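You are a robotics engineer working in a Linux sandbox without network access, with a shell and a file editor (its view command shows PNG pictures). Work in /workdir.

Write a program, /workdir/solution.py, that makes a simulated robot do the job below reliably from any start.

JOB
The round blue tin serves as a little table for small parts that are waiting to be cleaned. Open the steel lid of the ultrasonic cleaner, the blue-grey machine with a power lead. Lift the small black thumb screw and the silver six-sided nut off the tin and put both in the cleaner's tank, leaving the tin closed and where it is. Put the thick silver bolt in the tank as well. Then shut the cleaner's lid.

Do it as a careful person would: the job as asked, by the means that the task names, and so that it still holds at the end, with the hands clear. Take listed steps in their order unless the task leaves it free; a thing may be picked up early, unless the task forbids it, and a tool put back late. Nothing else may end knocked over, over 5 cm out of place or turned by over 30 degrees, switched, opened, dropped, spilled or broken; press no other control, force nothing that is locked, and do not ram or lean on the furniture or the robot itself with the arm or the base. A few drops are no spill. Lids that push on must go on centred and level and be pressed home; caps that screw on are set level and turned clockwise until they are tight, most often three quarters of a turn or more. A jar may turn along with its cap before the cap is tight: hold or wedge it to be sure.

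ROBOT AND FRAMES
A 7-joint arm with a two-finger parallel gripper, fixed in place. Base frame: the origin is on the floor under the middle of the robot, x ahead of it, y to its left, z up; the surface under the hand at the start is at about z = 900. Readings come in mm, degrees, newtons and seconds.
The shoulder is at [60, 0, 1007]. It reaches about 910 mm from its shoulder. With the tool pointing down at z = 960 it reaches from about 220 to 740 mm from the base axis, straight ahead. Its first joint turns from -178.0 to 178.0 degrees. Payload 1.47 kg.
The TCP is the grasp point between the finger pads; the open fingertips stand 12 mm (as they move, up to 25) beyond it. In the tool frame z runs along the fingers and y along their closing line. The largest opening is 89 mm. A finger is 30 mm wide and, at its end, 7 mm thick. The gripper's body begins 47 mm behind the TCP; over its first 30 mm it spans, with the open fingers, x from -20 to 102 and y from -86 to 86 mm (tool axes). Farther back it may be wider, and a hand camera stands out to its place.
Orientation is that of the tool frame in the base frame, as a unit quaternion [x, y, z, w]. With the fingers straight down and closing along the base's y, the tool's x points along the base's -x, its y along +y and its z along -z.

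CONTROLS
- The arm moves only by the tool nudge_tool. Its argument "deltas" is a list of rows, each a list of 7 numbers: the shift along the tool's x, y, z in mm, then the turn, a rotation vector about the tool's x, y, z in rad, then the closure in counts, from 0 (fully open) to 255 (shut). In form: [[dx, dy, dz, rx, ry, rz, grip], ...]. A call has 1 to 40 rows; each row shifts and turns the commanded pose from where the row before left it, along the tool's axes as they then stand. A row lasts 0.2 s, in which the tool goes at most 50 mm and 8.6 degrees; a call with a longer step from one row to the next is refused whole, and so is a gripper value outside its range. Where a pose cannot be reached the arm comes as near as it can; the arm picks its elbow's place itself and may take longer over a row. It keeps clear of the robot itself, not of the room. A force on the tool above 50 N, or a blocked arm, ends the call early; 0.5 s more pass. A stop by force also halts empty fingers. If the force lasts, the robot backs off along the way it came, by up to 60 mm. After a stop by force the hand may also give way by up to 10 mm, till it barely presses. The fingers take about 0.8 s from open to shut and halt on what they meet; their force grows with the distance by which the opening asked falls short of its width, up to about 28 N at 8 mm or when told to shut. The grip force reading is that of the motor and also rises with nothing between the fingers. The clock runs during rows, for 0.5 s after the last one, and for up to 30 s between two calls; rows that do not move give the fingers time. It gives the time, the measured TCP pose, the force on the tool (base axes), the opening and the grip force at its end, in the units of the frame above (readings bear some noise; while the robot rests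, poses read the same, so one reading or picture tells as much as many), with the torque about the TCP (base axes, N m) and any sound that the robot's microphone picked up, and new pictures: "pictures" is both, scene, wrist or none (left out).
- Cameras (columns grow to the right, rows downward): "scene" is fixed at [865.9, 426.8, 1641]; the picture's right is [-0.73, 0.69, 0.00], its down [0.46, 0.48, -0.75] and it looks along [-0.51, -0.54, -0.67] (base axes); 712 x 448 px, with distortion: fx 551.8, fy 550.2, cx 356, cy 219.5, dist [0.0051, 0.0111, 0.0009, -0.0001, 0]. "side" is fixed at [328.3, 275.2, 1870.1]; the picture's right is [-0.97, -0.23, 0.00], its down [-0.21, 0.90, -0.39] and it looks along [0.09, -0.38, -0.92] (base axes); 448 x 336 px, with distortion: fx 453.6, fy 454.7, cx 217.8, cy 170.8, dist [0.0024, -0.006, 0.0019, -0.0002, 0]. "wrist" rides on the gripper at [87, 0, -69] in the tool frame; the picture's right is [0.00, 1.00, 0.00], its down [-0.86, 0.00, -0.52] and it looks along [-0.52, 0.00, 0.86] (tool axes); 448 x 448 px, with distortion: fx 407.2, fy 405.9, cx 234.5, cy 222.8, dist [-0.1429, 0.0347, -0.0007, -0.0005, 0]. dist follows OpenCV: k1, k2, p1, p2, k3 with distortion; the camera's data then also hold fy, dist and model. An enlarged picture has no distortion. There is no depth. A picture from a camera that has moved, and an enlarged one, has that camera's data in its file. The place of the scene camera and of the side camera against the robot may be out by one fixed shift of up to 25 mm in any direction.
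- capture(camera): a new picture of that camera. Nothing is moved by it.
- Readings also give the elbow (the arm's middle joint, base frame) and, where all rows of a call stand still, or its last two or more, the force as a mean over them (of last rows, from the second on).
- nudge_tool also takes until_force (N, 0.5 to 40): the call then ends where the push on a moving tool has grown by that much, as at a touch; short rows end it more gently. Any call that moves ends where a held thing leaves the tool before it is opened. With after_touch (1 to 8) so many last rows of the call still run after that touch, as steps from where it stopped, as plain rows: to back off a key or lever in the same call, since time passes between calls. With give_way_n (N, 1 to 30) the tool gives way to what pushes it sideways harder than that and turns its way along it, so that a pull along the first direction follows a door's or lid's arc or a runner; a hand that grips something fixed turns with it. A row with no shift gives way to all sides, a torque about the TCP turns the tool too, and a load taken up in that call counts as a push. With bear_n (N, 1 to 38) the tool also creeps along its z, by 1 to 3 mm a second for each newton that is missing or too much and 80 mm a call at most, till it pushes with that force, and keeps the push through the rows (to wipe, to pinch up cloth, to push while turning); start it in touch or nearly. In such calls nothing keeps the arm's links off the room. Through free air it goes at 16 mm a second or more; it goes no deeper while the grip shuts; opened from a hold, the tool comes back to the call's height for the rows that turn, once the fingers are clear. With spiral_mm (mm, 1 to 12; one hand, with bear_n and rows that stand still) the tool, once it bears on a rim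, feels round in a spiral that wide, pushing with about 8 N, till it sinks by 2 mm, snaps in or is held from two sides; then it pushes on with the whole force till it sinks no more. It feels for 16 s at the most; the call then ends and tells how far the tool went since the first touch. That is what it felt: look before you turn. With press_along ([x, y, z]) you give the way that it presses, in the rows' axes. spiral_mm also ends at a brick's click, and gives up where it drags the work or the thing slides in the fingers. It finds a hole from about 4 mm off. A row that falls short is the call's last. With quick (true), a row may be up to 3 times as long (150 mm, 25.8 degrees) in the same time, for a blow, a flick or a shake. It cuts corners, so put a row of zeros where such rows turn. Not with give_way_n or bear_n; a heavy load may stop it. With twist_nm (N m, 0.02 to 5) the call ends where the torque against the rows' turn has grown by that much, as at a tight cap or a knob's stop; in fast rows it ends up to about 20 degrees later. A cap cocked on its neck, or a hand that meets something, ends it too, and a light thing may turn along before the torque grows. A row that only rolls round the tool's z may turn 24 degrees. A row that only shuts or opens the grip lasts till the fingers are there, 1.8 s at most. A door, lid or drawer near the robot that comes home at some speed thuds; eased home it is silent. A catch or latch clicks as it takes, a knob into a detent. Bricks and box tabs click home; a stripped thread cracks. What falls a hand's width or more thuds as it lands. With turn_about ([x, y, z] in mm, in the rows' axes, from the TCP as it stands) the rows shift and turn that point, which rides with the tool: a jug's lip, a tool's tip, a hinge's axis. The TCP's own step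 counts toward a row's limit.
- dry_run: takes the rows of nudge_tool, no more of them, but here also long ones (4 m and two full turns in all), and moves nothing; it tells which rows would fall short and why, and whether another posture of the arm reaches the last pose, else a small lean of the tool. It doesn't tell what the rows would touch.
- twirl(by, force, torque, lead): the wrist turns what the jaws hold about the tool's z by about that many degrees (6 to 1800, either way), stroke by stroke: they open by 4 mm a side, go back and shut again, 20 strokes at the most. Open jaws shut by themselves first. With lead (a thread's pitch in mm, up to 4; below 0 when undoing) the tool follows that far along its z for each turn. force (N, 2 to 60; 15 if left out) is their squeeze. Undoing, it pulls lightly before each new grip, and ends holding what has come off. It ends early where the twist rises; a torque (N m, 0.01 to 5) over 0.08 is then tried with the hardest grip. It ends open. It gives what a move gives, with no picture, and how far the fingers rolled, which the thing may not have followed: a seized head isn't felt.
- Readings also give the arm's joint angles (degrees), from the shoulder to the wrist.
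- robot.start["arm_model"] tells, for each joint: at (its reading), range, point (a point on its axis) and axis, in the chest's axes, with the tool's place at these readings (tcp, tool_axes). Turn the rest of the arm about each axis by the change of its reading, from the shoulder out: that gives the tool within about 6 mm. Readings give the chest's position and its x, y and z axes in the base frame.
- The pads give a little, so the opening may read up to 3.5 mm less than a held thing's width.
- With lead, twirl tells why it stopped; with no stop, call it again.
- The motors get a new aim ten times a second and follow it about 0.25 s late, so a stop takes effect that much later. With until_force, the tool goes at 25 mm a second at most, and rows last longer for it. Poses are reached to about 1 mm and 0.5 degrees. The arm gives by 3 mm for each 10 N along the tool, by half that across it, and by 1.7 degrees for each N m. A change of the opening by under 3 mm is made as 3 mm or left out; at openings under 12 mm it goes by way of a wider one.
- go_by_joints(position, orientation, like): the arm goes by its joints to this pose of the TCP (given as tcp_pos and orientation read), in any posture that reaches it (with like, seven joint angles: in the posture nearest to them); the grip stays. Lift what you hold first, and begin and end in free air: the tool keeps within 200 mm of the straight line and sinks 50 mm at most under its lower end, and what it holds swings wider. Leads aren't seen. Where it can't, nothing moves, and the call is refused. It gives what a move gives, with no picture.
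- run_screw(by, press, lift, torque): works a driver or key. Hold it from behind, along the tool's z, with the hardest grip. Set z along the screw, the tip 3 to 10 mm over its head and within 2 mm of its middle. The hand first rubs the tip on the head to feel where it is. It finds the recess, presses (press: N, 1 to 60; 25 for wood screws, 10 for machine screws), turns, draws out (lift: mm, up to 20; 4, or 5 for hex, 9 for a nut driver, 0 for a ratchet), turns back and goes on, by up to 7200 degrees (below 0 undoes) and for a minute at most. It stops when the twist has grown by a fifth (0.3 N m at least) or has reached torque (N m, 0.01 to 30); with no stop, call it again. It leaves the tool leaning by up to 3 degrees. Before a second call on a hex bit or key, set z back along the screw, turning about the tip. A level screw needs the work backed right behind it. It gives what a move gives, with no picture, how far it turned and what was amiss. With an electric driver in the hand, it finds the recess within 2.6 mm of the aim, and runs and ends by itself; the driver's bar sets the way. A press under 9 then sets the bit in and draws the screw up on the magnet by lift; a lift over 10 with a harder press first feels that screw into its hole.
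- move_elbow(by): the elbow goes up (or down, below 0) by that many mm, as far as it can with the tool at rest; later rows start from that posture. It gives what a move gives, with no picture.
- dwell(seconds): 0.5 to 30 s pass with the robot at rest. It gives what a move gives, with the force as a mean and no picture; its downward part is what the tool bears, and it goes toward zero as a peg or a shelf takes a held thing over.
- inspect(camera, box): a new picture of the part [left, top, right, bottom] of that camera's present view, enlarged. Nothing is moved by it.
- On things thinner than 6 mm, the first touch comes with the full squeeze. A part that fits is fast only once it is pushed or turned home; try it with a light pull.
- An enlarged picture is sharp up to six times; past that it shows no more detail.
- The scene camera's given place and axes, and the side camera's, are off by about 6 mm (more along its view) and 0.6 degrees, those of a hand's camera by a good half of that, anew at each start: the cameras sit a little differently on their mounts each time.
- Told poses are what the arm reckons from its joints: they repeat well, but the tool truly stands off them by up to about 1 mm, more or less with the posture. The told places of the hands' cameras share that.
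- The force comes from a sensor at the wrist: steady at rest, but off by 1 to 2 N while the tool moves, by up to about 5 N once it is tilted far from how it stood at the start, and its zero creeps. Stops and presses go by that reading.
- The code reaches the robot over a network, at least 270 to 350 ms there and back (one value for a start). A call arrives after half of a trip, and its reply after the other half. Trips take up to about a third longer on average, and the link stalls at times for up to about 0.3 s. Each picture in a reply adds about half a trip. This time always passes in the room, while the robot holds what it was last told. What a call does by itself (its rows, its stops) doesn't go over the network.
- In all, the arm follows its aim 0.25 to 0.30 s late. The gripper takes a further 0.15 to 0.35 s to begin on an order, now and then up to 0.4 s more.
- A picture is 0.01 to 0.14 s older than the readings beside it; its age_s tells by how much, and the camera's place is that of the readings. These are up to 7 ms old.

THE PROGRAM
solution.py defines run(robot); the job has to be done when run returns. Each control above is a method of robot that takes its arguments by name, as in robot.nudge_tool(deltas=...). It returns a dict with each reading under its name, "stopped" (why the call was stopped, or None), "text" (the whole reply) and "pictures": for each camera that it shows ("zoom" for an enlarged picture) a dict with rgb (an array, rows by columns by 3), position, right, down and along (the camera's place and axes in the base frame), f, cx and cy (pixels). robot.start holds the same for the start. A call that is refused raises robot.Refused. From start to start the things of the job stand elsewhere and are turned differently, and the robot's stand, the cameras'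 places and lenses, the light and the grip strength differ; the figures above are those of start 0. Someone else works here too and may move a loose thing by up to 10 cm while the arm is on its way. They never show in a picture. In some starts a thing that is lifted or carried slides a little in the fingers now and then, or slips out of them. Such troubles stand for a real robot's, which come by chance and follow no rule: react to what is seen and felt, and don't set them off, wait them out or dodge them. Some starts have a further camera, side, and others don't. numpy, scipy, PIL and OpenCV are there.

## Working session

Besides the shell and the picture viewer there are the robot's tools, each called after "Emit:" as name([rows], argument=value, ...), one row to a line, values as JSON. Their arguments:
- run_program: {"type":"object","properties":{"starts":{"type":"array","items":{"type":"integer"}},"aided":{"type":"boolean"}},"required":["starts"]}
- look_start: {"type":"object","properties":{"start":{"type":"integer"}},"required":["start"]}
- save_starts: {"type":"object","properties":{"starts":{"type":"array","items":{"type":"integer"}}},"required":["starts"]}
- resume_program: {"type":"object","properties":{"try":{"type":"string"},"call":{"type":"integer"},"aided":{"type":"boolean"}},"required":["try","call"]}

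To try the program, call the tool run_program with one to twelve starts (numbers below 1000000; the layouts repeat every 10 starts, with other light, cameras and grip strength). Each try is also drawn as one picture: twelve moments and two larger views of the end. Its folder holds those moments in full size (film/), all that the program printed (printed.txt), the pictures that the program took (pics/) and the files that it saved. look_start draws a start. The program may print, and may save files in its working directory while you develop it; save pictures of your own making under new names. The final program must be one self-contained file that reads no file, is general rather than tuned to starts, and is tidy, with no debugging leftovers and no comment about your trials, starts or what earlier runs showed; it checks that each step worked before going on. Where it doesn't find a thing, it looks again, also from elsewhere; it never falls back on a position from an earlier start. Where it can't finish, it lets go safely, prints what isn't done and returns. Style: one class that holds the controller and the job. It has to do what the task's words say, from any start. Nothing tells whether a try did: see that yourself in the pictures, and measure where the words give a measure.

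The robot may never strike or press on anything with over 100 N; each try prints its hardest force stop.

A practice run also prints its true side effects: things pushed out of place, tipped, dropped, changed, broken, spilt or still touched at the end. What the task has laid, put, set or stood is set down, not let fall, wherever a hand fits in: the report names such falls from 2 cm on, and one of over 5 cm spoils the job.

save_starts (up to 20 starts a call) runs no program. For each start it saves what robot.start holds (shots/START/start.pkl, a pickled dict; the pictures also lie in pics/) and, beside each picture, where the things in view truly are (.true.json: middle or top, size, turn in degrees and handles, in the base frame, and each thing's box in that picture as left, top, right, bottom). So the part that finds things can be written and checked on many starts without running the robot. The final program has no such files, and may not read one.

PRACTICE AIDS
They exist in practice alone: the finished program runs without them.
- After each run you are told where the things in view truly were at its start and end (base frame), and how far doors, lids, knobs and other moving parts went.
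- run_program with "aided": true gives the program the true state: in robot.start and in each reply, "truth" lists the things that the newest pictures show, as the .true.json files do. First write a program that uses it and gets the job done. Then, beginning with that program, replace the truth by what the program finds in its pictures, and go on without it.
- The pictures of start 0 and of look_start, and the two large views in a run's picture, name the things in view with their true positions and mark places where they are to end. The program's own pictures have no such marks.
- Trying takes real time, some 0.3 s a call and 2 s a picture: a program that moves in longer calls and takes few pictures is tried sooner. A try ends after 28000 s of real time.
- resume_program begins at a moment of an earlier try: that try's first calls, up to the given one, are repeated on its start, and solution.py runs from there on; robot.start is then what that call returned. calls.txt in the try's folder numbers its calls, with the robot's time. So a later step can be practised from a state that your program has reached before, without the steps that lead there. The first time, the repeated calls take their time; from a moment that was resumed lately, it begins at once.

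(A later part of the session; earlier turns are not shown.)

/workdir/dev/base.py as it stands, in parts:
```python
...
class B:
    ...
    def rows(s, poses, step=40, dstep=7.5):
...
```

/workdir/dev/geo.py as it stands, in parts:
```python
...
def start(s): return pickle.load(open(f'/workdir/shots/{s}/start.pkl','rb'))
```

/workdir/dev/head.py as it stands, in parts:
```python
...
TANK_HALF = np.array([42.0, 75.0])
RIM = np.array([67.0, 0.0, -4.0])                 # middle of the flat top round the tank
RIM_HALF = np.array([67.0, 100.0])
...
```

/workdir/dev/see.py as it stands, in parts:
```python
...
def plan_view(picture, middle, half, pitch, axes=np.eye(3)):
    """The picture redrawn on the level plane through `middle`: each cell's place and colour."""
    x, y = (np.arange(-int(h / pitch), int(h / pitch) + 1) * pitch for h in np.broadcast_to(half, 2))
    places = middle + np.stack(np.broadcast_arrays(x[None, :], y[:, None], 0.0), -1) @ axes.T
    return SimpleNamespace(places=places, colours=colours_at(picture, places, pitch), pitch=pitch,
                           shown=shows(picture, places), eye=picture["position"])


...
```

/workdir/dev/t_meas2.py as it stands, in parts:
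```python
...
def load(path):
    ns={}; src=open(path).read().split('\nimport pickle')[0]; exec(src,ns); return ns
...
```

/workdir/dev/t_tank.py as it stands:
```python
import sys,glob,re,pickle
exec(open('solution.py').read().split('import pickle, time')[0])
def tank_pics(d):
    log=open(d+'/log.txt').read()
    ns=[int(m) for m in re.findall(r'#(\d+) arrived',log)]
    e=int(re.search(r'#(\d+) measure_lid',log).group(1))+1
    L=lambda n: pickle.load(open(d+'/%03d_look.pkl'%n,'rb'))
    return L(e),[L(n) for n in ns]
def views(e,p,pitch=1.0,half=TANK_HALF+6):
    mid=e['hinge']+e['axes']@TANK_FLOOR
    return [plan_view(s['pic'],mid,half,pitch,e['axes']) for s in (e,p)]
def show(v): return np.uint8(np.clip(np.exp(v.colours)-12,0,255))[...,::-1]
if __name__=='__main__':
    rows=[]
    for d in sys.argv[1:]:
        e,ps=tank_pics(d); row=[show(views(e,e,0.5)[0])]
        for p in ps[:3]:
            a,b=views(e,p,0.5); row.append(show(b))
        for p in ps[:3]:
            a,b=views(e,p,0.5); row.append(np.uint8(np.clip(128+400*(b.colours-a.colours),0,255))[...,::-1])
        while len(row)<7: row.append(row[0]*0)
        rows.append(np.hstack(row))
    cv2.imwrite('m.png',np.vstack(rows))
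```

```bash
cd /workdir; cat > dev/t_tank3.py <<'E'
import sys,os
exec(open('dev/t_tank.py').read().split("if __name__")[0])
data=pickle.load(open('/tmp/tank.pkl','rb'))
def disc(r): return np.hypot(*np.mgrid[-r:r+1,-r:r+1])<=r+0.3
def old(a,b):
    edges = ndimage.gaussian_gradient_magnitude((b.colours - a.colours).mean(axis=-1), 1.0)
    return ndimage.binary_opening(ndimage.binary_fill_holes(ndimage.binary_closing(edges > 0.045, iterations=2)),iterations=3)
def mk(th,r,op=3):
    def f(a,b):
        edges = ndimage.gaussian_gradient_magnitude((b.colours - a.colours).mean(axis=-1), 1.0)
        m=cv2.morphologyEx(np.uint8(edges>th),cv2.MORPH_CLOSE,np.uint8(disc(r)),borderType=cv2.BORDER_CONSTANT,borderValue=0)
        return ndimage.binary_opening(ndimage.binary_fill_holes(m),iterations=op)
    return f
def mk2(th,r,op=3):
    def f(a,b):
        diff=np.float32((b.colours - a.colours).mean(axis=-1))
        edges=np.abs(diff-cv2.GaussianBlur(diff,(0,0),1.5))
        m=cv2.morphologyEx(np.uint8(edges>th),cv2.MORPH_CLOSE,np.uint8(disc(r)),borderType=cv2.BORDER_CONSTANT,borderValue=0)
        return ndimage.binary_opening(ndimage.binary_fill_holes(m),iterations=op)
    return f
V=[]
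for d,e,ps,res in data:
    V.append((d,[views(e,p,1.0,TANK_HALF-4) for p in ps],[r[1]=='True' or (d.endswith('016_start30')) for r in res],res))
if __name__=='__main__':
  for name,f in [('old',old)]+[('g%.3f r%d'%(t,r),mk(t,r)) for t in (0.015,0.02,0.025,0.03,0.045) for r in (3,5)]+[('h%.3f r%d'%(t,r),mk2(t,r)) for t in (0.02,0.03,0.04) for r in (3,5)]:
    pos,neg=[],[]
    for d,vs,ok,res in V:
        prev=0
        for (a,b),o in zip(vs,ok):
            n=int(f(a,b).sum()); (pos if o else neg).append((n-prev,d[5:])); prev=n
    print(name,'pos',sorted(pos)[:4],'neg',sorted(neg)[::-1][:3])
E
python dev/t_tank3.py
```

```text
old pos [(70, '016_start30'), (177, '014_start105'), (180, '015_start102'), (186, '013_start0')] neg [(58, '015_start102'), (19, '014_start105'), (10, '012_start0')]
g0.015 r3 pos [(192, '014_start106'), (205, '013_start0'), (243, '014_start105'), (293, '012_start4')] neg [(69, '015_start102'), (44, '015_start102'), (29, '014_start100')]
g0.015 r5 pos [(146, '014_start106'), (147, '013_start0'), (216, '014_start105'), (250, '012_start4')] neg [(110, '014_start102'), (79, '012_start1'), (64, '015_start102')]
g0.020 r3 pos [(182, '014_start106'), (190, '013_start0'), (227, '014_start105'), (251, '015_start102')] neg [(111, '015_start102'), (50, '015_start102'), (17, '012_start4')]
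g0.020 r5 pos [(137, '014_start106'), (141, '013_start0'), (204, '014_start105'), (223, '015_start102')] neg [(110, '015_start102'), (67, '014_start102'), (57, '015_start102')]
g0.025 r3 pos [(181, '014_start106'), (183, '013_start0'), (218, '014_start105'), (226, '015_start102')] neg [(94, '015_start102'), (84, '015_start102'), (23, '014_start105')]
g0.025 r5 pos [(132, '013_start0'), (136, '014_start106'), (195, '014_start105'), (199, '015_start102')] neg [(105, '015_start102'), (91, '015_start102'), (33, '014_start102')]
g0.030 r3 pos [(180, '013_start0'), (181, '014_start106'), (216, '015_start102'), (219, '014_start105')] neg [(76, '015_start102'), (61, '015_start102'), (20, '012_start5')]
g0.030 r5 pos [(129, '013_start0'), (136, '014_start106'), (186, '015_start102'), (196, '014_start105')] neg [(106, '015_start102'), (66, '015_start102'), (19, '012_start5')]
g0.045 r3 pos [(84, '016_start30'), (163, '013_start0'), (175, '014_start106'), (204, '014_start105')] neg [(13, '015_start107'), (12, '014_start105'), (10, '014_start100')]
g0.045 r5 pos [(117, '013_start0'), (127, '014_start106'), (184, '014_start105'), (189, '015_start102')] neg [(13, '014_start105'), (10, '015_start102'), (9, '015_start107')]
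h0.020 r3 pos [(204, '013_start0'), (207, '014_start106'), (240, '014_start105'), (240, '015_start102')] neg [(249, '012_start1'), (162, '013_start1'), (156, '012_start1')]
h0.020 r5 pos [(-323, '012_start1'), (146, '013_start0'), (156, '014_start106'), (208, '015_start102')] neg [(419, '012_start1'), (295, '013_start1'), (254, '012_start5')]
h0.030 r3 pos [(185, '013_start0'), (195, '014_start106'), (201, '015_start102'), (209, '014_start105')] neg [(24, '014_start105'), (23, '015_start102'), (12, '014_start106')]
h0.030 r5 pos [(136, '013_start0'), (148, '014_start106'), (175, '015_start102'), (185, '012_start4')] neg [(26, '013_start1'), (19, '015_start102'), (15, '014_start102')]
h0.040 r3 pos [(168, '013_start0'), (186, '014_start106'), (192, '015_start102'), (197, '014_start105')] neg [(20, '012_start5'), (11, '014_start105'), (11, '013_start0')]
h0.040 r5 pos [(125, '013_start0'), (137, '014_start106'), (165, '015_start102'), (168, '012_start4')] neg [(15, '015_start102'), (15, '012_start5'), (11, '014_start105')]
```

```bash
cd /workdir; cat > dev/t_tank4.py <<'E'
import sys,os
__name__='x'
exec(open('dev/t_tank3.py').read().split("if __name__")[0])
def gain(p,g):
    q=dict(p); q['pic']=dict(p['pic'],rgb=np.uint8(np.clip(p['pic']['rgb']*g,0,255))); return q
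for th in (0.02,0.025,0.03):
  f=mk(th,3)
  for g in (1,1.15,1.3,1.5):
    out=[]
    for d,e,ps,res in data[-10:]:
        ns=[int(f(*views(gain(e,g),gain(p,g),1.0,TANK_HALF-4)).sum()) for p in ps]
        out.append(np.diff([0]+ns).tolist())
    print(th,g,out)
for th in (0.025,0.03,0.045):
    f=mk(th,3); out=[]
    for d,e,ps,res in data:
        for p in ps:
            mid=e['hinge']+e['axes']@RIM
            a,b=[plan_view(s['pic'],mid,RIM_HALF-3,1.0,e['axes']) for s in (e,p)]
            on=(b.places[f(a,b)]-mid)@e['axes']; n=int(np.any(np.abs(on[:,:2])>TANK_HALF+8,axis=1).sum())
            if n>20: out.append((d[5:],n))
    print(th,len(out),out[:30])
E
python dev/t_tank4.py; grep -h "RIM" runs/01[2-5]*/log.txt -H | cut -c1-120
```

```text
runs/014_start102/log.txt:DROP screw RIM [ 67 -88   0] -> [62, -89, 3] r414 tilt 74 yaw -82 
runs/014_start102/log.txt:DROP bolt RIM [67 88  0] -> [62, 89, 5] r496 tilt 60 yaw 3 
runs/014_start106/log.txt:DROP bolt RIM [67 88  0] -> [67, 88, 4] r368 tilt 0 yaw -1 
runs/015_start106/log.txt:DROP bolt RIM [67 88  0] -> [67, 87, 1] r369 tilt 119 yaw 4 
runs/015_start107/log.txt:DROP bolt RIM [67 88  0] -> [68, 89, 4] r501 tilt 0 yaw -1 Traceback (most recent call last):
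  File "/workdir/dev/t_tank4.py", line 3, in <module>
    exec(open('dev/t_tank3.py').read().split("if __name__")[0])
    ~~~~^^^^^^^^^^^^^^^^^^^^^^^^^^^^^^^^^^^^^^^^^^^^^^^^^^^^^^^
  File "<string>", line 2
    exec(open('dev/t_tank.py').read().split("
                                            ^
SyntaxError: unterminated string literal (detected at line 2)
```

```bash
cd /workdir; sed -i "s/exec(open('dev\/t_tank3.py').read().split(\"if __name__\")\[0\])/exec(open('dev\/t_tank3.py').read())/" dev/t_tank4.py; python dev/t_tank4.py
```

```text
0.02 1 [[413, 382], [443, 403, 1172], [484, 441, 1128], [458, 437, 1065], [468, 423, 1103], [377, 427, 1110], [502, 457, 1083], [484, 415, 1223], [495, 440, 1174], [444, 413, 1093]]
0.02 1.15 [[393, 83], [428, 367, 1190], [436, 424, 1162], [443, 427, 1096], [450, 414, 1040], [377, 434, 1063], [499, 477, 1047], [456, 437, 1230], [439, 434, 1056], [418, 380, 1110]]
0.02 1.3 [[382, -3], [419, 135, 1325], [413, 387, 1129], [436, 428, 1130], [425, 375, 1050], [357, 436, 1009], [453, 447, 1016], [437, 431, 1189], [406, 377, 980], [412, 134, 1225]]
0.02 1.5 [[366, 0], [412, -8, 969], [396, 30, 1387], [431, 370, 976], [418, 74, 893], [333, 430, 873], [432, 430, 980], [418, 279, 934], [389, 115, 758], [396, 1, 911]]
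0.025 1 [[402, 361], [435, 386, 1052], [465, 427, 1053], [443, 418, 1021], [456, 409, 1032], [370, 384, 1050], [464, 419, 1029], [463, 378, 1071], [467, 400, 1091], [425, 384, 1054]]
0.025 1.15 [[386, 33], [420, 352, 1114], [429, 390, 1095], [435, 416, 1055], [435, 387, 1018], [371, 387, 1016], [465, 422, 1022], [444, 380, 1108], [424, 394, 1015], [413, 342, 1048]]
0.025 1.3 [[373, 2], [412, 26, 1363], [407, 364, 1069], [431, 395, 1048], [421, 355, 967], [350, 399, 959], [437, 414, 988], [422, 396, 1102], [402, 340, 852], [402, 27, 1272]]
0.025 1.5 [[363, -7], [404, -3, 913], [389, 5, 1275], [416, 357, 962], [410, 48, 848], [329, 388, 777], [420, 401, 950], [407, 246, 867], [379, 67, 788], [387, 2, 846]]
0.03 1 [[392, 346], [429, 374, 1013], [451, 394, 1029], [437, 395, 993], [444, 396, 1021], [365, 367, 1000], [437, 403, 1004], [449, 329, 1013], [450, 377, 1015], [418, 365, 1032]]
0.03 1.15 [[382, 21], [414, 253, 1149], [415, 385, 1041], [434, 391, 1008], [428, 363, 1008], [367, 368, 967], [438, 408, 989], [432, 354, 1036], [422, 364, 930], [406, 340, 1005]]
0.03 1.3 [[366, 3], [409, -8, 1320], [397, 351, 1012], [417, 384, 994], [418, 333, 924], [345, 391, 907], [421, 411, 952], [412, 362, 1037], [395, 317, 793], [394, 2, 1229]]
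0.03 1.5 [[350, -6], [401, -12, 899], [376, 5, 1155], [406, 182, 981], [402, -5, 872], [319, 361, 762], [418, 381, 942], [401, 183, 870], [370, 13, 824], [382, -2, 833]]
0.025 7 [('014_start100', 253), ('014_start102', 362), ('014_start102', 703), ('014_start105', 339), ('014_start106', 736), ('015_start106', 736), ('015_start107', 720)]
0.03 7 [('014_start100', 235), ('014_start102', 349), ('014_start102', 702), ('014_start105', 323), ('014_start106', 727), ('015_start106', 727), ('015_start107', 717)]
0.045 7 [('014_start100', 155), ('014_start102', 329), ('014_start102', 688), ('014_start105', 279), ('014_start106', 720), ('015_start106', 716), ('015_start107', 705)]
```

```bash
cd /workdir; grep STOP runs/016_start36/log.txt; sed -n 14,24p runs/016_start36/calls.txt | cut -c1-400; head -12 runs/016_start36/log.txt | cut -c1-150
```

```text
  STOP {} 48.4 [235.8, -144.5, 1195.2] time: 48.4 | tcp_pos: [235.8, -144.5, 1195.2] | orientation: [0.911, -0.376, 0.156, 0.064] | contact_force: [0.5, 0.5, -0.2] | wrist_torque: [-0.06, 0.05, -0.04] | opening: 49.5 | grasp_force: 0.0 | joint angles: [-81.2, -61.9, 13.3, 125.4, 21.0, 97.4, -22.1] | elbow: [36.2, 234.0, 1190.1] | joints allow a turn about the tool's z of: [260.0, 0.0] | chest position: [-0.0, 0.3, 1006.9] | chest axes: [[1.0, 0.0, 0.0], [0.0, 1.0, -0.0001], [0.0, 0.0001, 1.0]] | stops so far: 1 | stopped in row 5: the arm was blocked (arm nea
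14 33.1 s nudge_tool
15 35.0 s nudge_tool
16 44.2 s nudge_tool
17 46.5 s nudge_tool
18 48.4 s nudge_tool
19 50.5 s nudge_tool
20 52.3 s nudge_tool
21 52.6 s capture
22 54.4 s nudge_tool
23 54.7 s capture
24 57.3 s nudge_tool
7 #0 unwind [320.9, -223.8, 1243.9] z[0.28, -0.24, -0.93] -> True [-41, -36, 0, 110, 0, 84, 0]
24 #7 measure_cleaner [354.0, -262.0, 1051.0] 316.0 -> True hinge [276.5, -185.4, 1030.0] hd 314.8 mount [-1.1, 1.9, 0.0] bench 900.0
35 #7 set_jaws 0.0 -> 24.0 
  arc end F [-0.3, 0.3, 5.1] 24.0
  STOP {} 48.4 [235.8, -144.5, 1195.2] time: 48.4 | tcp_pos: [235.8, -144.5, 1195.2] | orientation: [0.911, -0.376, 0.156, 0.064] | contact_force: [0.
48 #7 swing_lid 98.0 -> None felt 97
52 #8 measure_lid -> 96.5 
87 #17 survey -> None [494.3, -424.9, 923.0][[230, 0], [415, -1], [345, -199], [115, -199], [115, 199], [345, 199], [230, -440], [230, 440]]
94 #21 sight_part thumb screw [494.3, -424.9, 923.0] -> <[482.7, -435.9, 945.0] h22 n24 hd0 obs2> 
94 #21 plan_grasp <[482.7, -435.9, 945.0] h22 n24 hd0 obs2> n0 -> <G [482.7, -435.9, 948.5] z[0.0, 0.0, -1.0] hd315 w16 sh0> 
107 #21 unwind [483.1, -436.0, 1009.2] z[0.0, -0.0, -1.0] -> True [-45, 27, -1, 74, 0, 79, -1]
112 #21 feel_down [482.7, -435.9, 948.5] z[0.0, 0.0, -1.0] -> -0.8 
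```

```bash
cd /workdir; cat > dev/e4.py <<'E'

def run(robot):
    print(robot.start['text'])
    r=robot.nudge_tool(deltas=[[0,0,-12,0,0,0,112]]*5)
    print(r['text'])
E
cp dev/e4.py solution.py; grep -n "arm_model" -r dev/geo.py; python - <<'E'
import pickle,numpy as np
s=pickle.load(open('/workdir/shots/6/start.pkl','rb')); print(s['arm_model']['range'])
E
```

```text
[[-175.0, 175.0], [-116.0, 118.0], [-175.0, 175.0], [-3.0, 181.0], [-175.0, 175.0], [-95.0, 178.0], [-175.0, 175.0]]
```

Emit:
resume_program(try="016_start36", call=17)

```text
start 36: the program ran to its end; ended at 49 s after 1 calls; force stops 0; side effects: none; picture: runs/017_start36/film.png
truly, at the start (base frame, mm): cleaner lid middle [326.0, -234.0, 1030.0], turned to -0.0 degrees (shut 0.0, open 100.0); small thumb screw middle [484.0, -436.0, 936.0], turned 45.0 degrees; nut middle [509.0, -410.0, 927.0], turned 45.0 degrees; bolt middle [254.0, -466.0, 909.0], turned 33.0 degrees; paste wax tin middle [495.0, -424.0, 910.0], turned 45.0 degrees; nuts drawer middle [14.0, -445.0, 1027.0], slid to 0.0 (shut 0.0, open 85.0); cleaner plug middle [94.0, -349.0, 952.0], turned 45.0 degrees; shims drawer middle [14.0, -445.0, 982.0], slid to 0.0 (shut 0.0, open 85.0); washers drawer middle [-39.0, -498.0, 1027.0], slid to 0.0 (shut 0.0, open 85.0); swivels drawer middle [14.0, -445.0, 937.0], slid to 0.0 (shut 0.0, open 85.0); cleaner lead middle [195.0, -375.0, 914.0]; studs drawer middle [-39.0, -498.0, 982.0], slid to 0.0 (shut 0.0, open 85.0); small parts cabinet middle [-42.0, -495.0, 979.0], turned 45.0 degrees; screws drawer middle [-92.0, -551.0, 1027.0], slid to 0.0 (shut 0.0, open 85.0); jags drawer middle [-39.0, -498.0, 937.0], slid to 0.0 (shut 0.0, open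 85.0); nylon cleaning brush middle [191.0, -530.0, 908.0], turned 129.0 degrees
truly, at the end (base frame, mm): cleaner lid middle [270.0, -178.0, 1097.0], turned to 99.4 degrees (shut 0.0, open 100.0); small thumb screw middle [484.0, -436.0, 936.0], turned 45.0 degrees; cleaner tank middle [325.0, -233.0, 992.0], turned 45.0 degrees; nut middle [509.0, -410.0, 927.0], turned 45.0 degrees; bolt middle [254.0, -466.0, 909.0], turned 33.0 degrees; paste wax tin middle [495.0, -424.0, 910.0], turned 45.0 degrees; cleaner start key middle [405.0, -254.0, 972.0], slid to -0.0 (shut 0.0, open 3.0); cleaner plug middle [94.0, -349.0, 952.0], turned 45.0 degrees; cleaner lead middle [195.0, -375.0, 914.0]; nuts drawer middle [14.0, -445.0, 1027.0], slid to 0.0 (shut 0.0, open 85.0); shims drawer middle [14.0, -445.0, 982.0], slid to 0.0 (shut 0.0, open 85.0)
truly, parts that move: cleaner lid turns from 0 (shut) to 100 (open) degrees: -0 at the start, -0 to 99.4 on the way, 99.4 at the end; nuts drawer slides from 0 (shut) to 85 (open) mm: 0 at the start, 0 to 0 on the way, 0 at the end; shims drawer slides from 0 (shut) to 85 (open) mm: 0 at the start, 0 to 0 on the way, 0 at the end; washers drawer slides from 0 (shut) to 85 (open) mm: 0 at the start, 0 to 0 on the way, 0 at the end; swivels drawer slides from 0 (shut) to 85 (open) mm: 0 at the start, 0 to 0 on the way, 0 at the end; studs drawer slides from 0 (shut) to 85 (open) mm: 0 at the start, 0 to 0 on the way, 0 at the end; screws drawer slides from 0 (shut) to 85 (open) mm: 0 at the start, 0 to 0 on the way, 0 at the end; jags drawer slides from 0 (shut) to 85 (open) mm: 0 at the start, 0 to 0 on the way, 0 at the end
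time: 46.5
tcp_pos: [246.5, -155.3, 1152.5]
orientation: [0.91, -0.376, 0.159, 0.066]
contact_force: [0.2, 0.3, -0.3]
mean force: [0.18, 0.15, 0.06]
wrist_torque: [-0.04, -0.01, -0.01]
opening: 49.5
grasp_force: 0.0
joint angles: [-79.9, -64.6, 15.5, 134.2, 22.4, 90.7, -22.0]
elbow: [30.8, 241.9, 1178.0]
joints allow a turn about the tool's z of: [260.0, 0.0]
chest position: [-0.0, 0.2, 1006.9]
chest axes: [[1.0, 0.0, 0.0], [0.0, 1.0, 0.0], [0.0, 0.0, 1.0]]
time: 48.4
tcp_pos: [235.8, -144.2, 1195.6]
orientation: [0.911, -0.376, 0.156, 0.064]
contact_force: [0.6, 0.5, -0.2]
wrist_torque: [-0.06, 0.05, -0.04]
opening: 49.5
grasp_force: 0.1
joint angles: [-81.2, -61.9, 13.3, 125.4, 21.0, 97.5, -22.1]
elbow: [36.1, 234.0, 1190.1]
joints allow a turn about the tool's z of: [260.0, 0.0]
chest position: [-0.0, 0.2, 1006.9]
chest axes: [[1.0, 0.0, 0.0], [0.0, 1.0, 0.0], [0.0, 0.0, 1.0]]
stops so far: 1
stopped in row 5: the arm was blocked (arm near the robot's body); the commanded pose is now the measured one
```

```bash
cd /workdir; ls runs/017_start36 runs/017_start36/film; grep -l "blocked" runs/*/log.txt runs/*/printed.txt; grep -h "blocked" runs/*/printed.txt | cut -c1-100 | head
```

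```text
runs/017_start36:
calls.txt
film
film.png
printed.txt
solution.py

runs/017_start36/film:
00_0s.png
01_7s.png
02_7s.png
03_13s.png
04_20s.png
05_20s.png
06_25s.png
07_25s.png
08_33s.png
09_44s.png
10_44s.png
11_49s.png
runs/008_start4/log.txt
runs/016_start36/log.txt
runs/017_start36/printed.txt
stopped in row 5: the arm was blocked (arm near the robot's body); the commanded pose is now the mea
```

View /workdir/runs/017_start36/film.png

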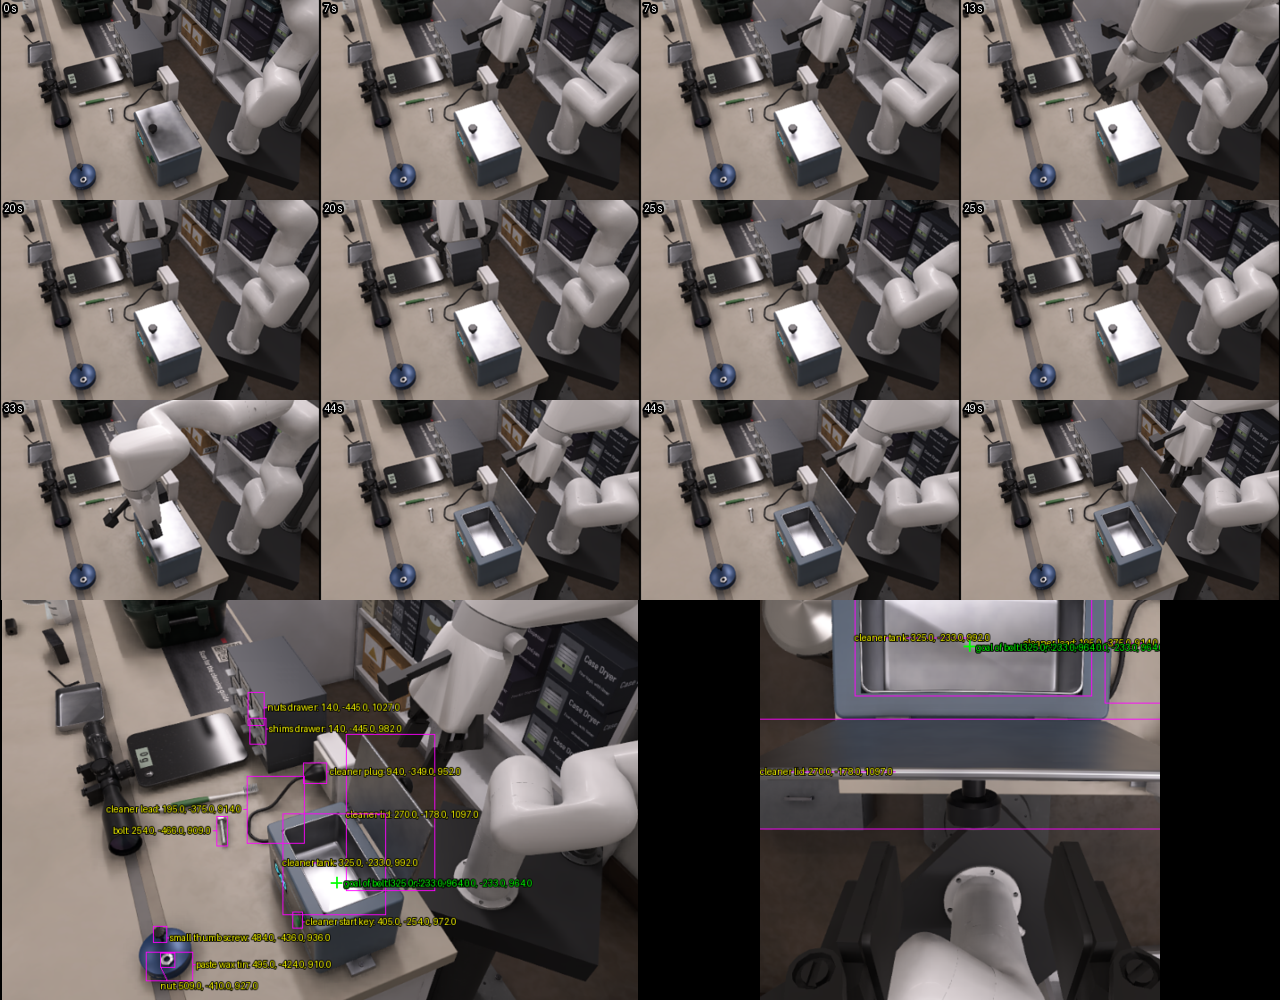

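```bash
cd /workdir; grep -B3 -A3 "blocked" runs/008_start4/log.txt | cut -c1-700; cat > dev/e4.py <<'E'

def run(robot):
    import pickle
    robot.start.setdefault('arm_model', None)
    r=robot.start
    print(r['joint angles'])
    P=np.array(r['tcp_pos']); Q=r['orientation']; A=Rotation.from_quat(Q).as_matrix()
    r=robot.nudge_tool(deltas=[[0,0,-10,0,0,0,112]]*4); print(r['joint angles'],r['elbow'],r['stopped'])
    for like in ([-42,-60,0,125,0,90,0],[-80,-62,13,125,21,97,-22],[-10,-62,-13,125,-21,97,22]):
        r=robot.go_by_joints(position=(P-40*A[:,2]).tolist(),orientation=Q,like=like); print('GO',r['joint angles'],r['elbow'],r['stopped'])
        print(robot.dry_run(deltas=[[0,0,-10,0,0,0,112]]*6)['text'][:600])
        for i in range(3):
            r=robot.nudge_tool(deltas=[[0,0,-10,0,0,0,112]]*2); print(r['tcp_pos'],r['joint angles'],r['elbow'],r['stopped'])
E
cat dev/head.py dev/e4.py > solution.py
```

```text
grip t 145.3 [735.0, -6.1, 932.0] F [0.1, -0.3, 1.0] open 8.3 q [10, 42, -16, 65, 10, 70, 9] 
STOP time: 147.4 | tcp_pos: [735.0, 0.4, 984.5] | orientation: [0.992, -0.119, 0.036, 0.003] | contact_force: [0.1, -0.2, -0.4] | wrist_torque: [0.03, 0.02, 0.0] | opening: 0.0 | grasp_force: 20.7 | joint angles: [8.8, 42.1, -15.8, 56.0, 10.1, 79.1, 9.4] | elbow: [293.0, 21.9, 1190.8] | joints allow a turn about the tool's z of: [180.0, -200.0] | the upper arm leant on something, up to 25 N | chest position: [-0.1, 0.2, 1007.0] | chest axes: [[1.0, 0.0, 0.0005], [0.0, 1.0, -0.0001], [-0.0005, 0.0001, 1.0]] | stopped in row 6: the held thing left the tool; the commanded pose is now the measured one t 147.4 [735.0, 0.4, 984.5] F [0.1, -0.2, -0.4] open 0.0 q [9, 42, -16, 56, 10, 79, 9] the held
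in tank? bolt [ 331. -152.  -54.] 60 t 152.8 [346.6, 141.3, 1214.4] F [0.1, 0.0, 0.2] open 88.9 q [28, -42, -1, 118, -1, 82, 1] 
STOP time: 166.4 | tcp_pos: [721.5, 14.9, 990.7] | orientation: [0.998, -0.061, 0.015, 0.0] | contact_force: [0.2, -0.2, -0.4] | wrist_torque: [0.03, 0.03, 0.0] | opening: 20.2 | grasp_force: 0.0 | joint angles: [10.7, 41.4, -17.5, 55.8, 11.5, 82.6, 3.3] | elbow: [290.1, 27.7, 1193.9] | joints allow a turn about the tool's z of: [180.0, -190.0] | the upper arm leant on something, up to 19 N | chest position: [-0.0, 0.2, 1007.0] | chest axes: [[1.0, 0.0, 0.0003], [0.0, 1.0, -0.0001], [-0.0003, 0.0001, 1.0]] | stops so far: 1 | stopped in row 6: the arm was blocked (upper arm on something outside); the commanded pose is now the measured one t 166.4 [721.5, 14.9, 990.7] F [0.2, -0.2, -0.4] open
in tank? bolt [ 331. -152.  -54.] 60 t 171.7 [346.6, 140.8, 1215.4] F [0.2, -0.2, -0.4] open 88.9 q [30, -42, -2, 119, -2, 82, 2] 
STOP time: 185.8 | tcp_pos: [719.7, 14.9, 1003.7] | orientation: [0.998, -0.062, 0.017, -0.002] | contact_force: [0.5, -0.1, -0.6] | wrist_torque: [0.02, 0.08, 0.0] | opening: 20.5 | grasp_force: 0.1 | joint angles: [11.0, 41.0, -18.5, 54.5, 12.3, 84.2, 3.1] | elbow: [288.8, 27.9, 1195.1] | joints allow a turn about the tool's z of: [180.0, -190.0] | the upper arm leant on something, up to 21 N | chest position: [0.2, 0.2, 1007.0] | chest axes: [[1.0, 0.0, 0.0001], [0.0, 1.0, -0.0001], [-0.0001, 0.0001, 1.0]] | stops so far: 2 | stopped in row 6: the arm was blocked (upper arm on something outside); the commanded pose is now the measured one t 185.8 [719.7, 14.9, 1003.7] F [0.5, -0.1, -0.6] 
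in tank? bolt [ 331. -152.  -54.] 60 t 191.4 [346.1, 140.7, 1214.5] F [-0.1, -0.1, -0.4] open 88.9 q [31, -42, -2, 119, -3, 82, 2] 
STOP time: 205.8 | tcp_pos: [717.6, 12.3, 1000.4] | orientation: [0.998, -0.061, 0.017, 0.0] | contact_force: [0.3, -0.1, -0.5] | wrist_torque: [0.02, 0.05, 0.0] | opening: 20.5 | grasp_force: 0.0 | joint angles: [11.7, 40.2, -19.5, 56.4, 12.5, 83.2, 2.6] | elbow: [286.0, 28.9, 1199.0] | joints allow a turn about the tool's z of: [180.0, -190.0] | the upper arm leant on something, up to 16 N | chest position: [0.3, 0.1, 1007.0] | chest axes: [[1.0, 0.0, 0.0], [0.0, 1.0, 0.0], [0.0, 0.0, 1.0]] | stops so far: 3 | stopped in row 6: the arm was blocked (upper arm on something outside); the commanded pose is now the measured one t 205.8 [717.6, 12.3, 1000.4] F [0.3, -0.1, -0.5] open 20.5 q [12, 
in tank? bolt [ 331. -152.  -54.] 60 t 210.8 [346.3, 141.4, 1215.5] F [0.1, -0.2, -0.4] open 88.9 q [32, -42, -3, 118, -3, 82, 3] 
STOP time: 225.2 | tcp_pos: [716.8, 11.7, 1000.6] | orientation: [0.998, -0.064, 0.015, -0.004] | contact_force: [0.4, -0.2, -0.7] | wrist_torque: [0.04, 0.07, 0.01] | opening: 20.2 | grasp_force: 0.3 | joint angles: [12.3, 40.2, -20.8, 56.8, 13.8, 83.3, 2.2] | elbow: [284.9, 29.8, 1199.1] | joints allow a turn about the tool's z of: [180.0, -190.0] | the upper arm leant on something, up to 18 N | chest position: [0.4, 0.1, 1007.0] | chest axes: [[1.0, 0.0, -0.0001], [0.0, 1.0, 0.0], [0.0001, 0.0, 1.0]] | stops so far: 4 | stopped in row 6: the arm was blocked (upper arm on something outside); the commanded pose is now the measured one t 225.2 [716.8, 11.7, 1000.6] F [0.4, -0.2, -0.7] open 2
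in tank? bolt [ 331. -152.  -54.] 60 t 230.2 [345.4, 141.1, 1213.8] F [0.0, 0.2, -0.2] open 88.9 q [33, -43, -3, 119, -4, 82, 4] 
STOP time: 244.7 | tcp_pos: [717.3, 14.0, 1003.6] | orientation: [0.998, -0.061, 0.018, -0.002] | contact_force: [0.3, -0.1, -0.2] | wrist_torque: [0.03, 0.06, 0.0] | opening: 20.9 | grasp_force: 0.1 | joint angles: [12.8, 40.4, -21.4, 56.0, 14.1, 83.7, 2.0] | elbow: [285.9, 31.0, 1198.1] | joints allow a turn about the tool's z of: [180.0, -190.0] | the upper arm leant on something, up to 22 N | chest position: [0.3, 0.1, 1007.0] | chest axes: [[1.0, 0.0, 0.0], [0.0, 1.0, 0.0], [0.0, 0.0, 1.0]] | stops so far: 5 | stopped in row 6: the arm was blocked (upper arm on something outside); the commanded pose is now the measured one t 244.7 [717.3, 14.0, 1003.6] F [0.3, -0.1, -0.2] open 20.9 q [1
in tank? bolt [ 331. -152.  -54.] 60 t 250.0 [346.2, 141.2, 1214.5] F [0.1, 0.3, -0.2] open 88.9 q [34, -42, -4, 119, -4, 82, 4] 
```

Emit:
resume_program(try="016_start36", call=17)

```text
start 36: the program crashed; ended at 49 s after 2 calls; force stops 0; side effects: none; picture: runs/018_start36/film.png
truly, at the start (base frame, mm): cleaner lid middle [326.0, -234.0, 1030.0], turned to -0.0 degrees (shut 0.0, open 100.0); small thumb screw middle [484.0, -436.0, 936.0], turned 45.0 degrees; nut middle [509.0, -410.0, 927.0], turned 45.0 degrees; bolt middle [254.0, -466.0, 909.0], turned 33.0 degrees; paste wax tin middle [495.0, -424.0, 910.0], turned 45.0 degrees; nuts drawer middle [14.0, -445.0, 1027.0], slid to 0.0 (shut 0.0, open 85.0); cleaner plug middle [94.0, -349.0, 952.0], turned 45.0 degrees; shims drawer middle [14.0, -445.0, 982.0], slid to 0.0 (shut 0.0, open 85.0); washers drawer middle [-39.0, -498.0, 1027.0], slid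 to 0.0 (shut 0.0, open 85.0); swivels drawer middle [14.0, -445.0, 937.0], slid to 0.0 (shut 0.0, open 85.0); cleaner lead middle [195.0, -375.0, 914.0]; studs drawer middle [-39.0, -498.0, 982.0], slid to 0.0 (shut 0.0, open 85.0); small parts cabinet middle [-42.0, -495.0, 979.0], turned 45.0 degrees; screws drawer middle [-92.0, -551.0, 1027.0], slid to 0.0 (shut 0.0, open 85.0); jags drawer middle [-39.0, -498.0, 937.0], slid to 0.0 (shut 0.0, open 85.0); nylon cleaning brush middle [191.0, -530.0, 908.0], turned 129.0 degrees
truly, at the end (base frame, mm): cleaner lid middle [270.0, -178.0, 1097.0], turned to 99.4 degrees (shut 0.0, open 100.0); small thumb screw middle [484.0, -436.0, 936.0], turned 45.0 degrees; cleaner tank middle [325.0, -233.0, 992.0], turned 45.0 degrees; nut middle [509.0, -410.0, 927.0], turned 45.0 degrees; bolt middle [254.0, -466.0, 909.0], turned 33.0 degrees; paste wax tin middle [495.0, -424.0, 910.0], turned 45.0 degrees; cleaner start key middle [405.0, -254.0, 972.0], slid to -0.0 (shut 0.0, open 3.0); cleaner plug middle [94.0, -349.0, 952.0], turned 45.0 degrees; cleaner lead middle [195.0, -375.0, 914.0]; nuts drawer middle [14.0, -445.0, 1027.0], slid to 0.0 (shut 0.0, open 85.0); shims drawer middle [14.0, -445.0, 982.0], slid to 0.0 (shut 0.0, open 85.0)
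truly, parts that move: cleaner lid turns from 0 (shut) to 100 (open) degrees: -0 at the start, -0 to 99.4 on the way, 99.4 at the end; nuts drawer slides from 0 (shut) to 85 (open) mm: 0 at the start, 0 to 0 on the way, 0 at the end; shims drawer slides from 0 (shut) to 85 (open) mm: 0 at the start, 0 to 0 on the way, 0 at the end; washers drawer slides from 0 (shut) to 85 (open) mm: 0 at the start, 0 to 0 on the way, 0 at the end; swivels drawer slides from 0 (shut) to 85 (open) mm: 0 at the start, 0 to 0 on the way, 0 at the end; studs drawer slides from 0 (shut) to 85 (open) mm: 0 at the start, 0 to 0 on the way, 0 at the end; screws drawer slides from 0 (shut) to 85 (open) mm: 0 at the start, 0 to 0 on the way, 0 at the end; jags drawer slides from 0 (shut) to 85 (open) mm: 0 at the start, 0 to 0 on the way, 0 at the end
[-79.9, -64.6, 15.5, 134.2, 22.4, 90.7, -22.0]
[-81.7, -62.5, 13.7, 126.8, 21.5, 96.6, -22.5] [38.1, 236.0, 1188.1] None
Traceback (most recent call last):
  File "solution.py", line 98, in run
    r=robot.go_by_joints(position=(P-40*A[:,2]).tolist(),orientation=Q,like=like); print('GO',r['joint angles'],r['elbow'],r['stopped'])
Refused: it found no way there; nothing moved
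```

```bash
cd /workdir; cat > dev/e4.py <<'E'

def run(robot):
    r=robot.start
    P=np.array(r['tcp_pos']); Q=r['orientation']; A=Rotation.from_quat(Q).as_matrix()
    def dry(rows):
        print('DRY',rows[0],len(rows),robot.dry_run(deltas=rows)['text'][:400].replace('\n',' | '))
    dry([[0,0,-10,0,0,0,112]]*12)
    dry([[-10,0,0,0,0,0,112]]*8)
    dry([[0,10,0,0,0,0,112]]*8)
    dry([[0,-10,0,0,0,0,112]]*8)
    r=robot.nudge_tool(deltas=[[0,0,-10,0,0,0,112]]*4); print(r['joint angles'],r['elbow'],r['stopped'])
    for by in (20,20,-20):
        r=robot.move_elbow(by=by); print('EL',r['tcp_pos'],r['joint angles'],r['elbow'],r['stopped'])
        dry([[0,0,-10,0,0,0,112]]*8)
    for i in range(4):
        r=robot.nudge_tool(deltas=[[0,0,-5,0,0,0,112]]*4); print(r['tcp_pos'],r['joint angles'],r['elbow'],r['stopped'])
E
cat dev/head.py dev/e4.py > solution.py; grep -h "unwind\|centre" runs/016_start3[09]/log.txt | head -5
```

```text
8 #0 unwind [374.5, 71.5, 1243.9] z[0.37, 0.08, -0.93] -> True [12, -39, 0, 112, 0, 85, 0]
109 #22 unwind [649.1, 33.8, 1008.2] z[0.0, -0.01, -1.0] -> True [3, 23, 0, 80, 0, 77, 3]
8 #0 unwind [372.5, 74.7, 1244.0] z[0.36, 0.09, -0.93] -> True [13, -39, 0, 112, 0, 86, 0]
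110 #22 unwind [649.8, 33.4, 1008.6] z[0.0, 0.01, -1.0] -> True [3, 23, 0, 79, 0, 77, 3]
```

Emit:
resume_program(try="016_start36", call=17)

```text
start 36: the program ran to its end; ended at 61 s after 15 calls; force stops 0; side effects: none; picture: runs/019_start36/film.png
truly, at the start (base frame, mm): cleaner lid middle [326.0, -234.0, 1030.0], turned to -0.0 degrees (shut 0.0, open 100.0); small thumb screw middle [484.0, -436.0, 936.0], turned 45.0 degrees; nut middle [509.0, -410.0, 927.0], turned 45.0 degrees; bolt middle [254.0, -466.0, 909.0], turned 33.0 degrees; paste wax tin middle [495.0, -424.0, 910.0], turned 45.0 degrees; nuts drawer middle [14.0, -445.0, 1027.0], slid to 0.0 (shut 0.0, open 85.0); cleaner plug middle [94.0, -349.0, 952.0], turned 45.0 degrees; shims drawer middle [14.0, -445.0, 982.0], slid to 0.0 (shut 0.0, open 85.0); washers drawer middle [-39.0, -498.0, 1027.0], slid to 0.0 (shut 0.0, open 85.0); swivels drawer middle [14.0, -445.0, 937.0], slid to 0.0 (shut 0.0, open 85.0); cleaner lead middle [195.0, -375.0, 914.0]; studs drawer middle [-39.0, -498.0, 982.0], slid to 0.0 (shut 0.0, open 85.0); small parts cabinet middle [-42.0, -495.0, 979.0], turned 45.0 degrees; screws drawer middle [-92.0, -551.0, 1027.0], slid to 0.0 (shut 0.0, open 85.0); jags drawer middle [-39.0, -498.0, 937.0], slid to 0.0 (shut 0.0, open 85.0); nylon cleaning brush middle [191.0, -530.0, 908.0], turned 129.0 degrees
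truly, at the end (base frame, mm): cleaner lid middle [270.0, -178.0, 1097.0], turned to 99.4 degrees (shut 0.0, open 100.0); small thumb screw middle [484.0, -436.0, 936.0], turned 45.0 degrees; cleaner tank middle [325.0, -233.0, 992.0], turned 45.0 degrees; nut middle [509.0, -410.0, 927.0], turned 45.0 degrees; bolt middle [254.0, -466.0, 909.0], turned 33.0 degrees; paste wax tin middle [495.0, -424.0, 910.0], turned 45.0 degrees; cleaner start key middle [405.0, -254.0, 972.0], slid to -0.0 (shut 0.0, open 3.0); cleaner plug middle [94.0, -349.0, 952.0], turned 45.0 degrees; cleaner lead middle [195.0, -375.0, 914.0]; nuts drawer middle [14.0, -445.0, 1027.0], slid to 0.0 (shut 0.0, open 85.0)
truly, parts that move: cleaner lid turns from 0 (shut) to 100 (open) degrees: -0 at the start, -0 to 99.4 on the way, 99.4 at the end; nuts drawer slides from 0 (shut) to 85 (open) mm: 0 at the start, 0 to 0 on the way, 0 at the end; shims drawer slides from 0 (shut) to 85 (open) mm: 0 at the start, 0 to 0 on the way, 0 at the end; washers drawer slides from 0 (shut) to 85 (open) mm: 0 at the start, 0 to 0 on the way, 0 at the end; swivels drawer slides from 0 (shut) to 85 (open) mm: 0 at the start, 0 to 0 on the way, 0 at the end; studs drawer slides from 0 (shut) to 85 (open) mm: 0 at the start, 0 to 0 on the way, 0 at the end; screws drawer slides from 0 (shut) to 85 (open) mm: 0 at the start, 0 to 0 on the way, 0 at the end; jags drawer slides from 0 (shut) to 85 (open) mm: 0 at the start, 0 to 0 on the way, 0 at the end
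DRY [0, 0, -10, 0, 0, 0, 112] 12 every row is in reach
DRY [-10, 0, 0, 0, 0, 0, 112] 8 every row is in reach
DRY [0, 10, 0, 0, 0, 0, 112] 8 every row is in reach
DRY [0, -10, 0, 0, 0, 0, 112] 8 every row is in reach
[-81.8, -62.5, 13.8, 126.8, 21.5, 96.6, -22.6] [39.1, 236.0, 1188.1] None
EL [237.8, -146.7, 1188.2] [-81.8, -62.4, 13.8, 126.8, 21.5, 96.6, -22.6] [39.1, 236.0, 1188.1] None
DRY [0, 0, -10, 0, 0, 0, 112] 8 every row is in reach
EL [237.8, -146.7, 1188.2] [-81.8, -62.4, 13.8, 126.8, 21.5, 96.6, -22.6] [39.1, 236.0, 1188.1] None
DRY [0, 0, -10, 0, 0, 0, 112] 8 every row is in reach
EL [237.9, -146.7, 1188.3] [-97.1, -65.9, 16.6, 125.6, 29.1, 102.4, -32.8] [106.0, 242.9, 1171.9] None
DRY [0, 0, -10, 0, 0, 0, 112] 8 every row is in reach
[233.4, -141.2, 1207.6] [-96.5, -64.2, 15.2, 121.7, 27.8, 104.6, -31.9] [101.0, 237.9, 1179.9] None
[228.9, -136.9, 1226.6] [-97.0, -62.4, 14.2, 117.6, 27.2, 107.1, -31.8] [102.0, 232.9, 1187.9] None
[223.5, -132.2, 1245.3] [-96.4, -60.4, 13.0, 113.5, 26.1, 109.3, -31.1] [97.0, 226.9, 1195.9] None
[219.5, -127.8, 1264.4] [-96.9, -58.3, 12.1, 108.9, 25.8, 112.0, -30.9] [98.0, 219.0, 1204.9] None
```

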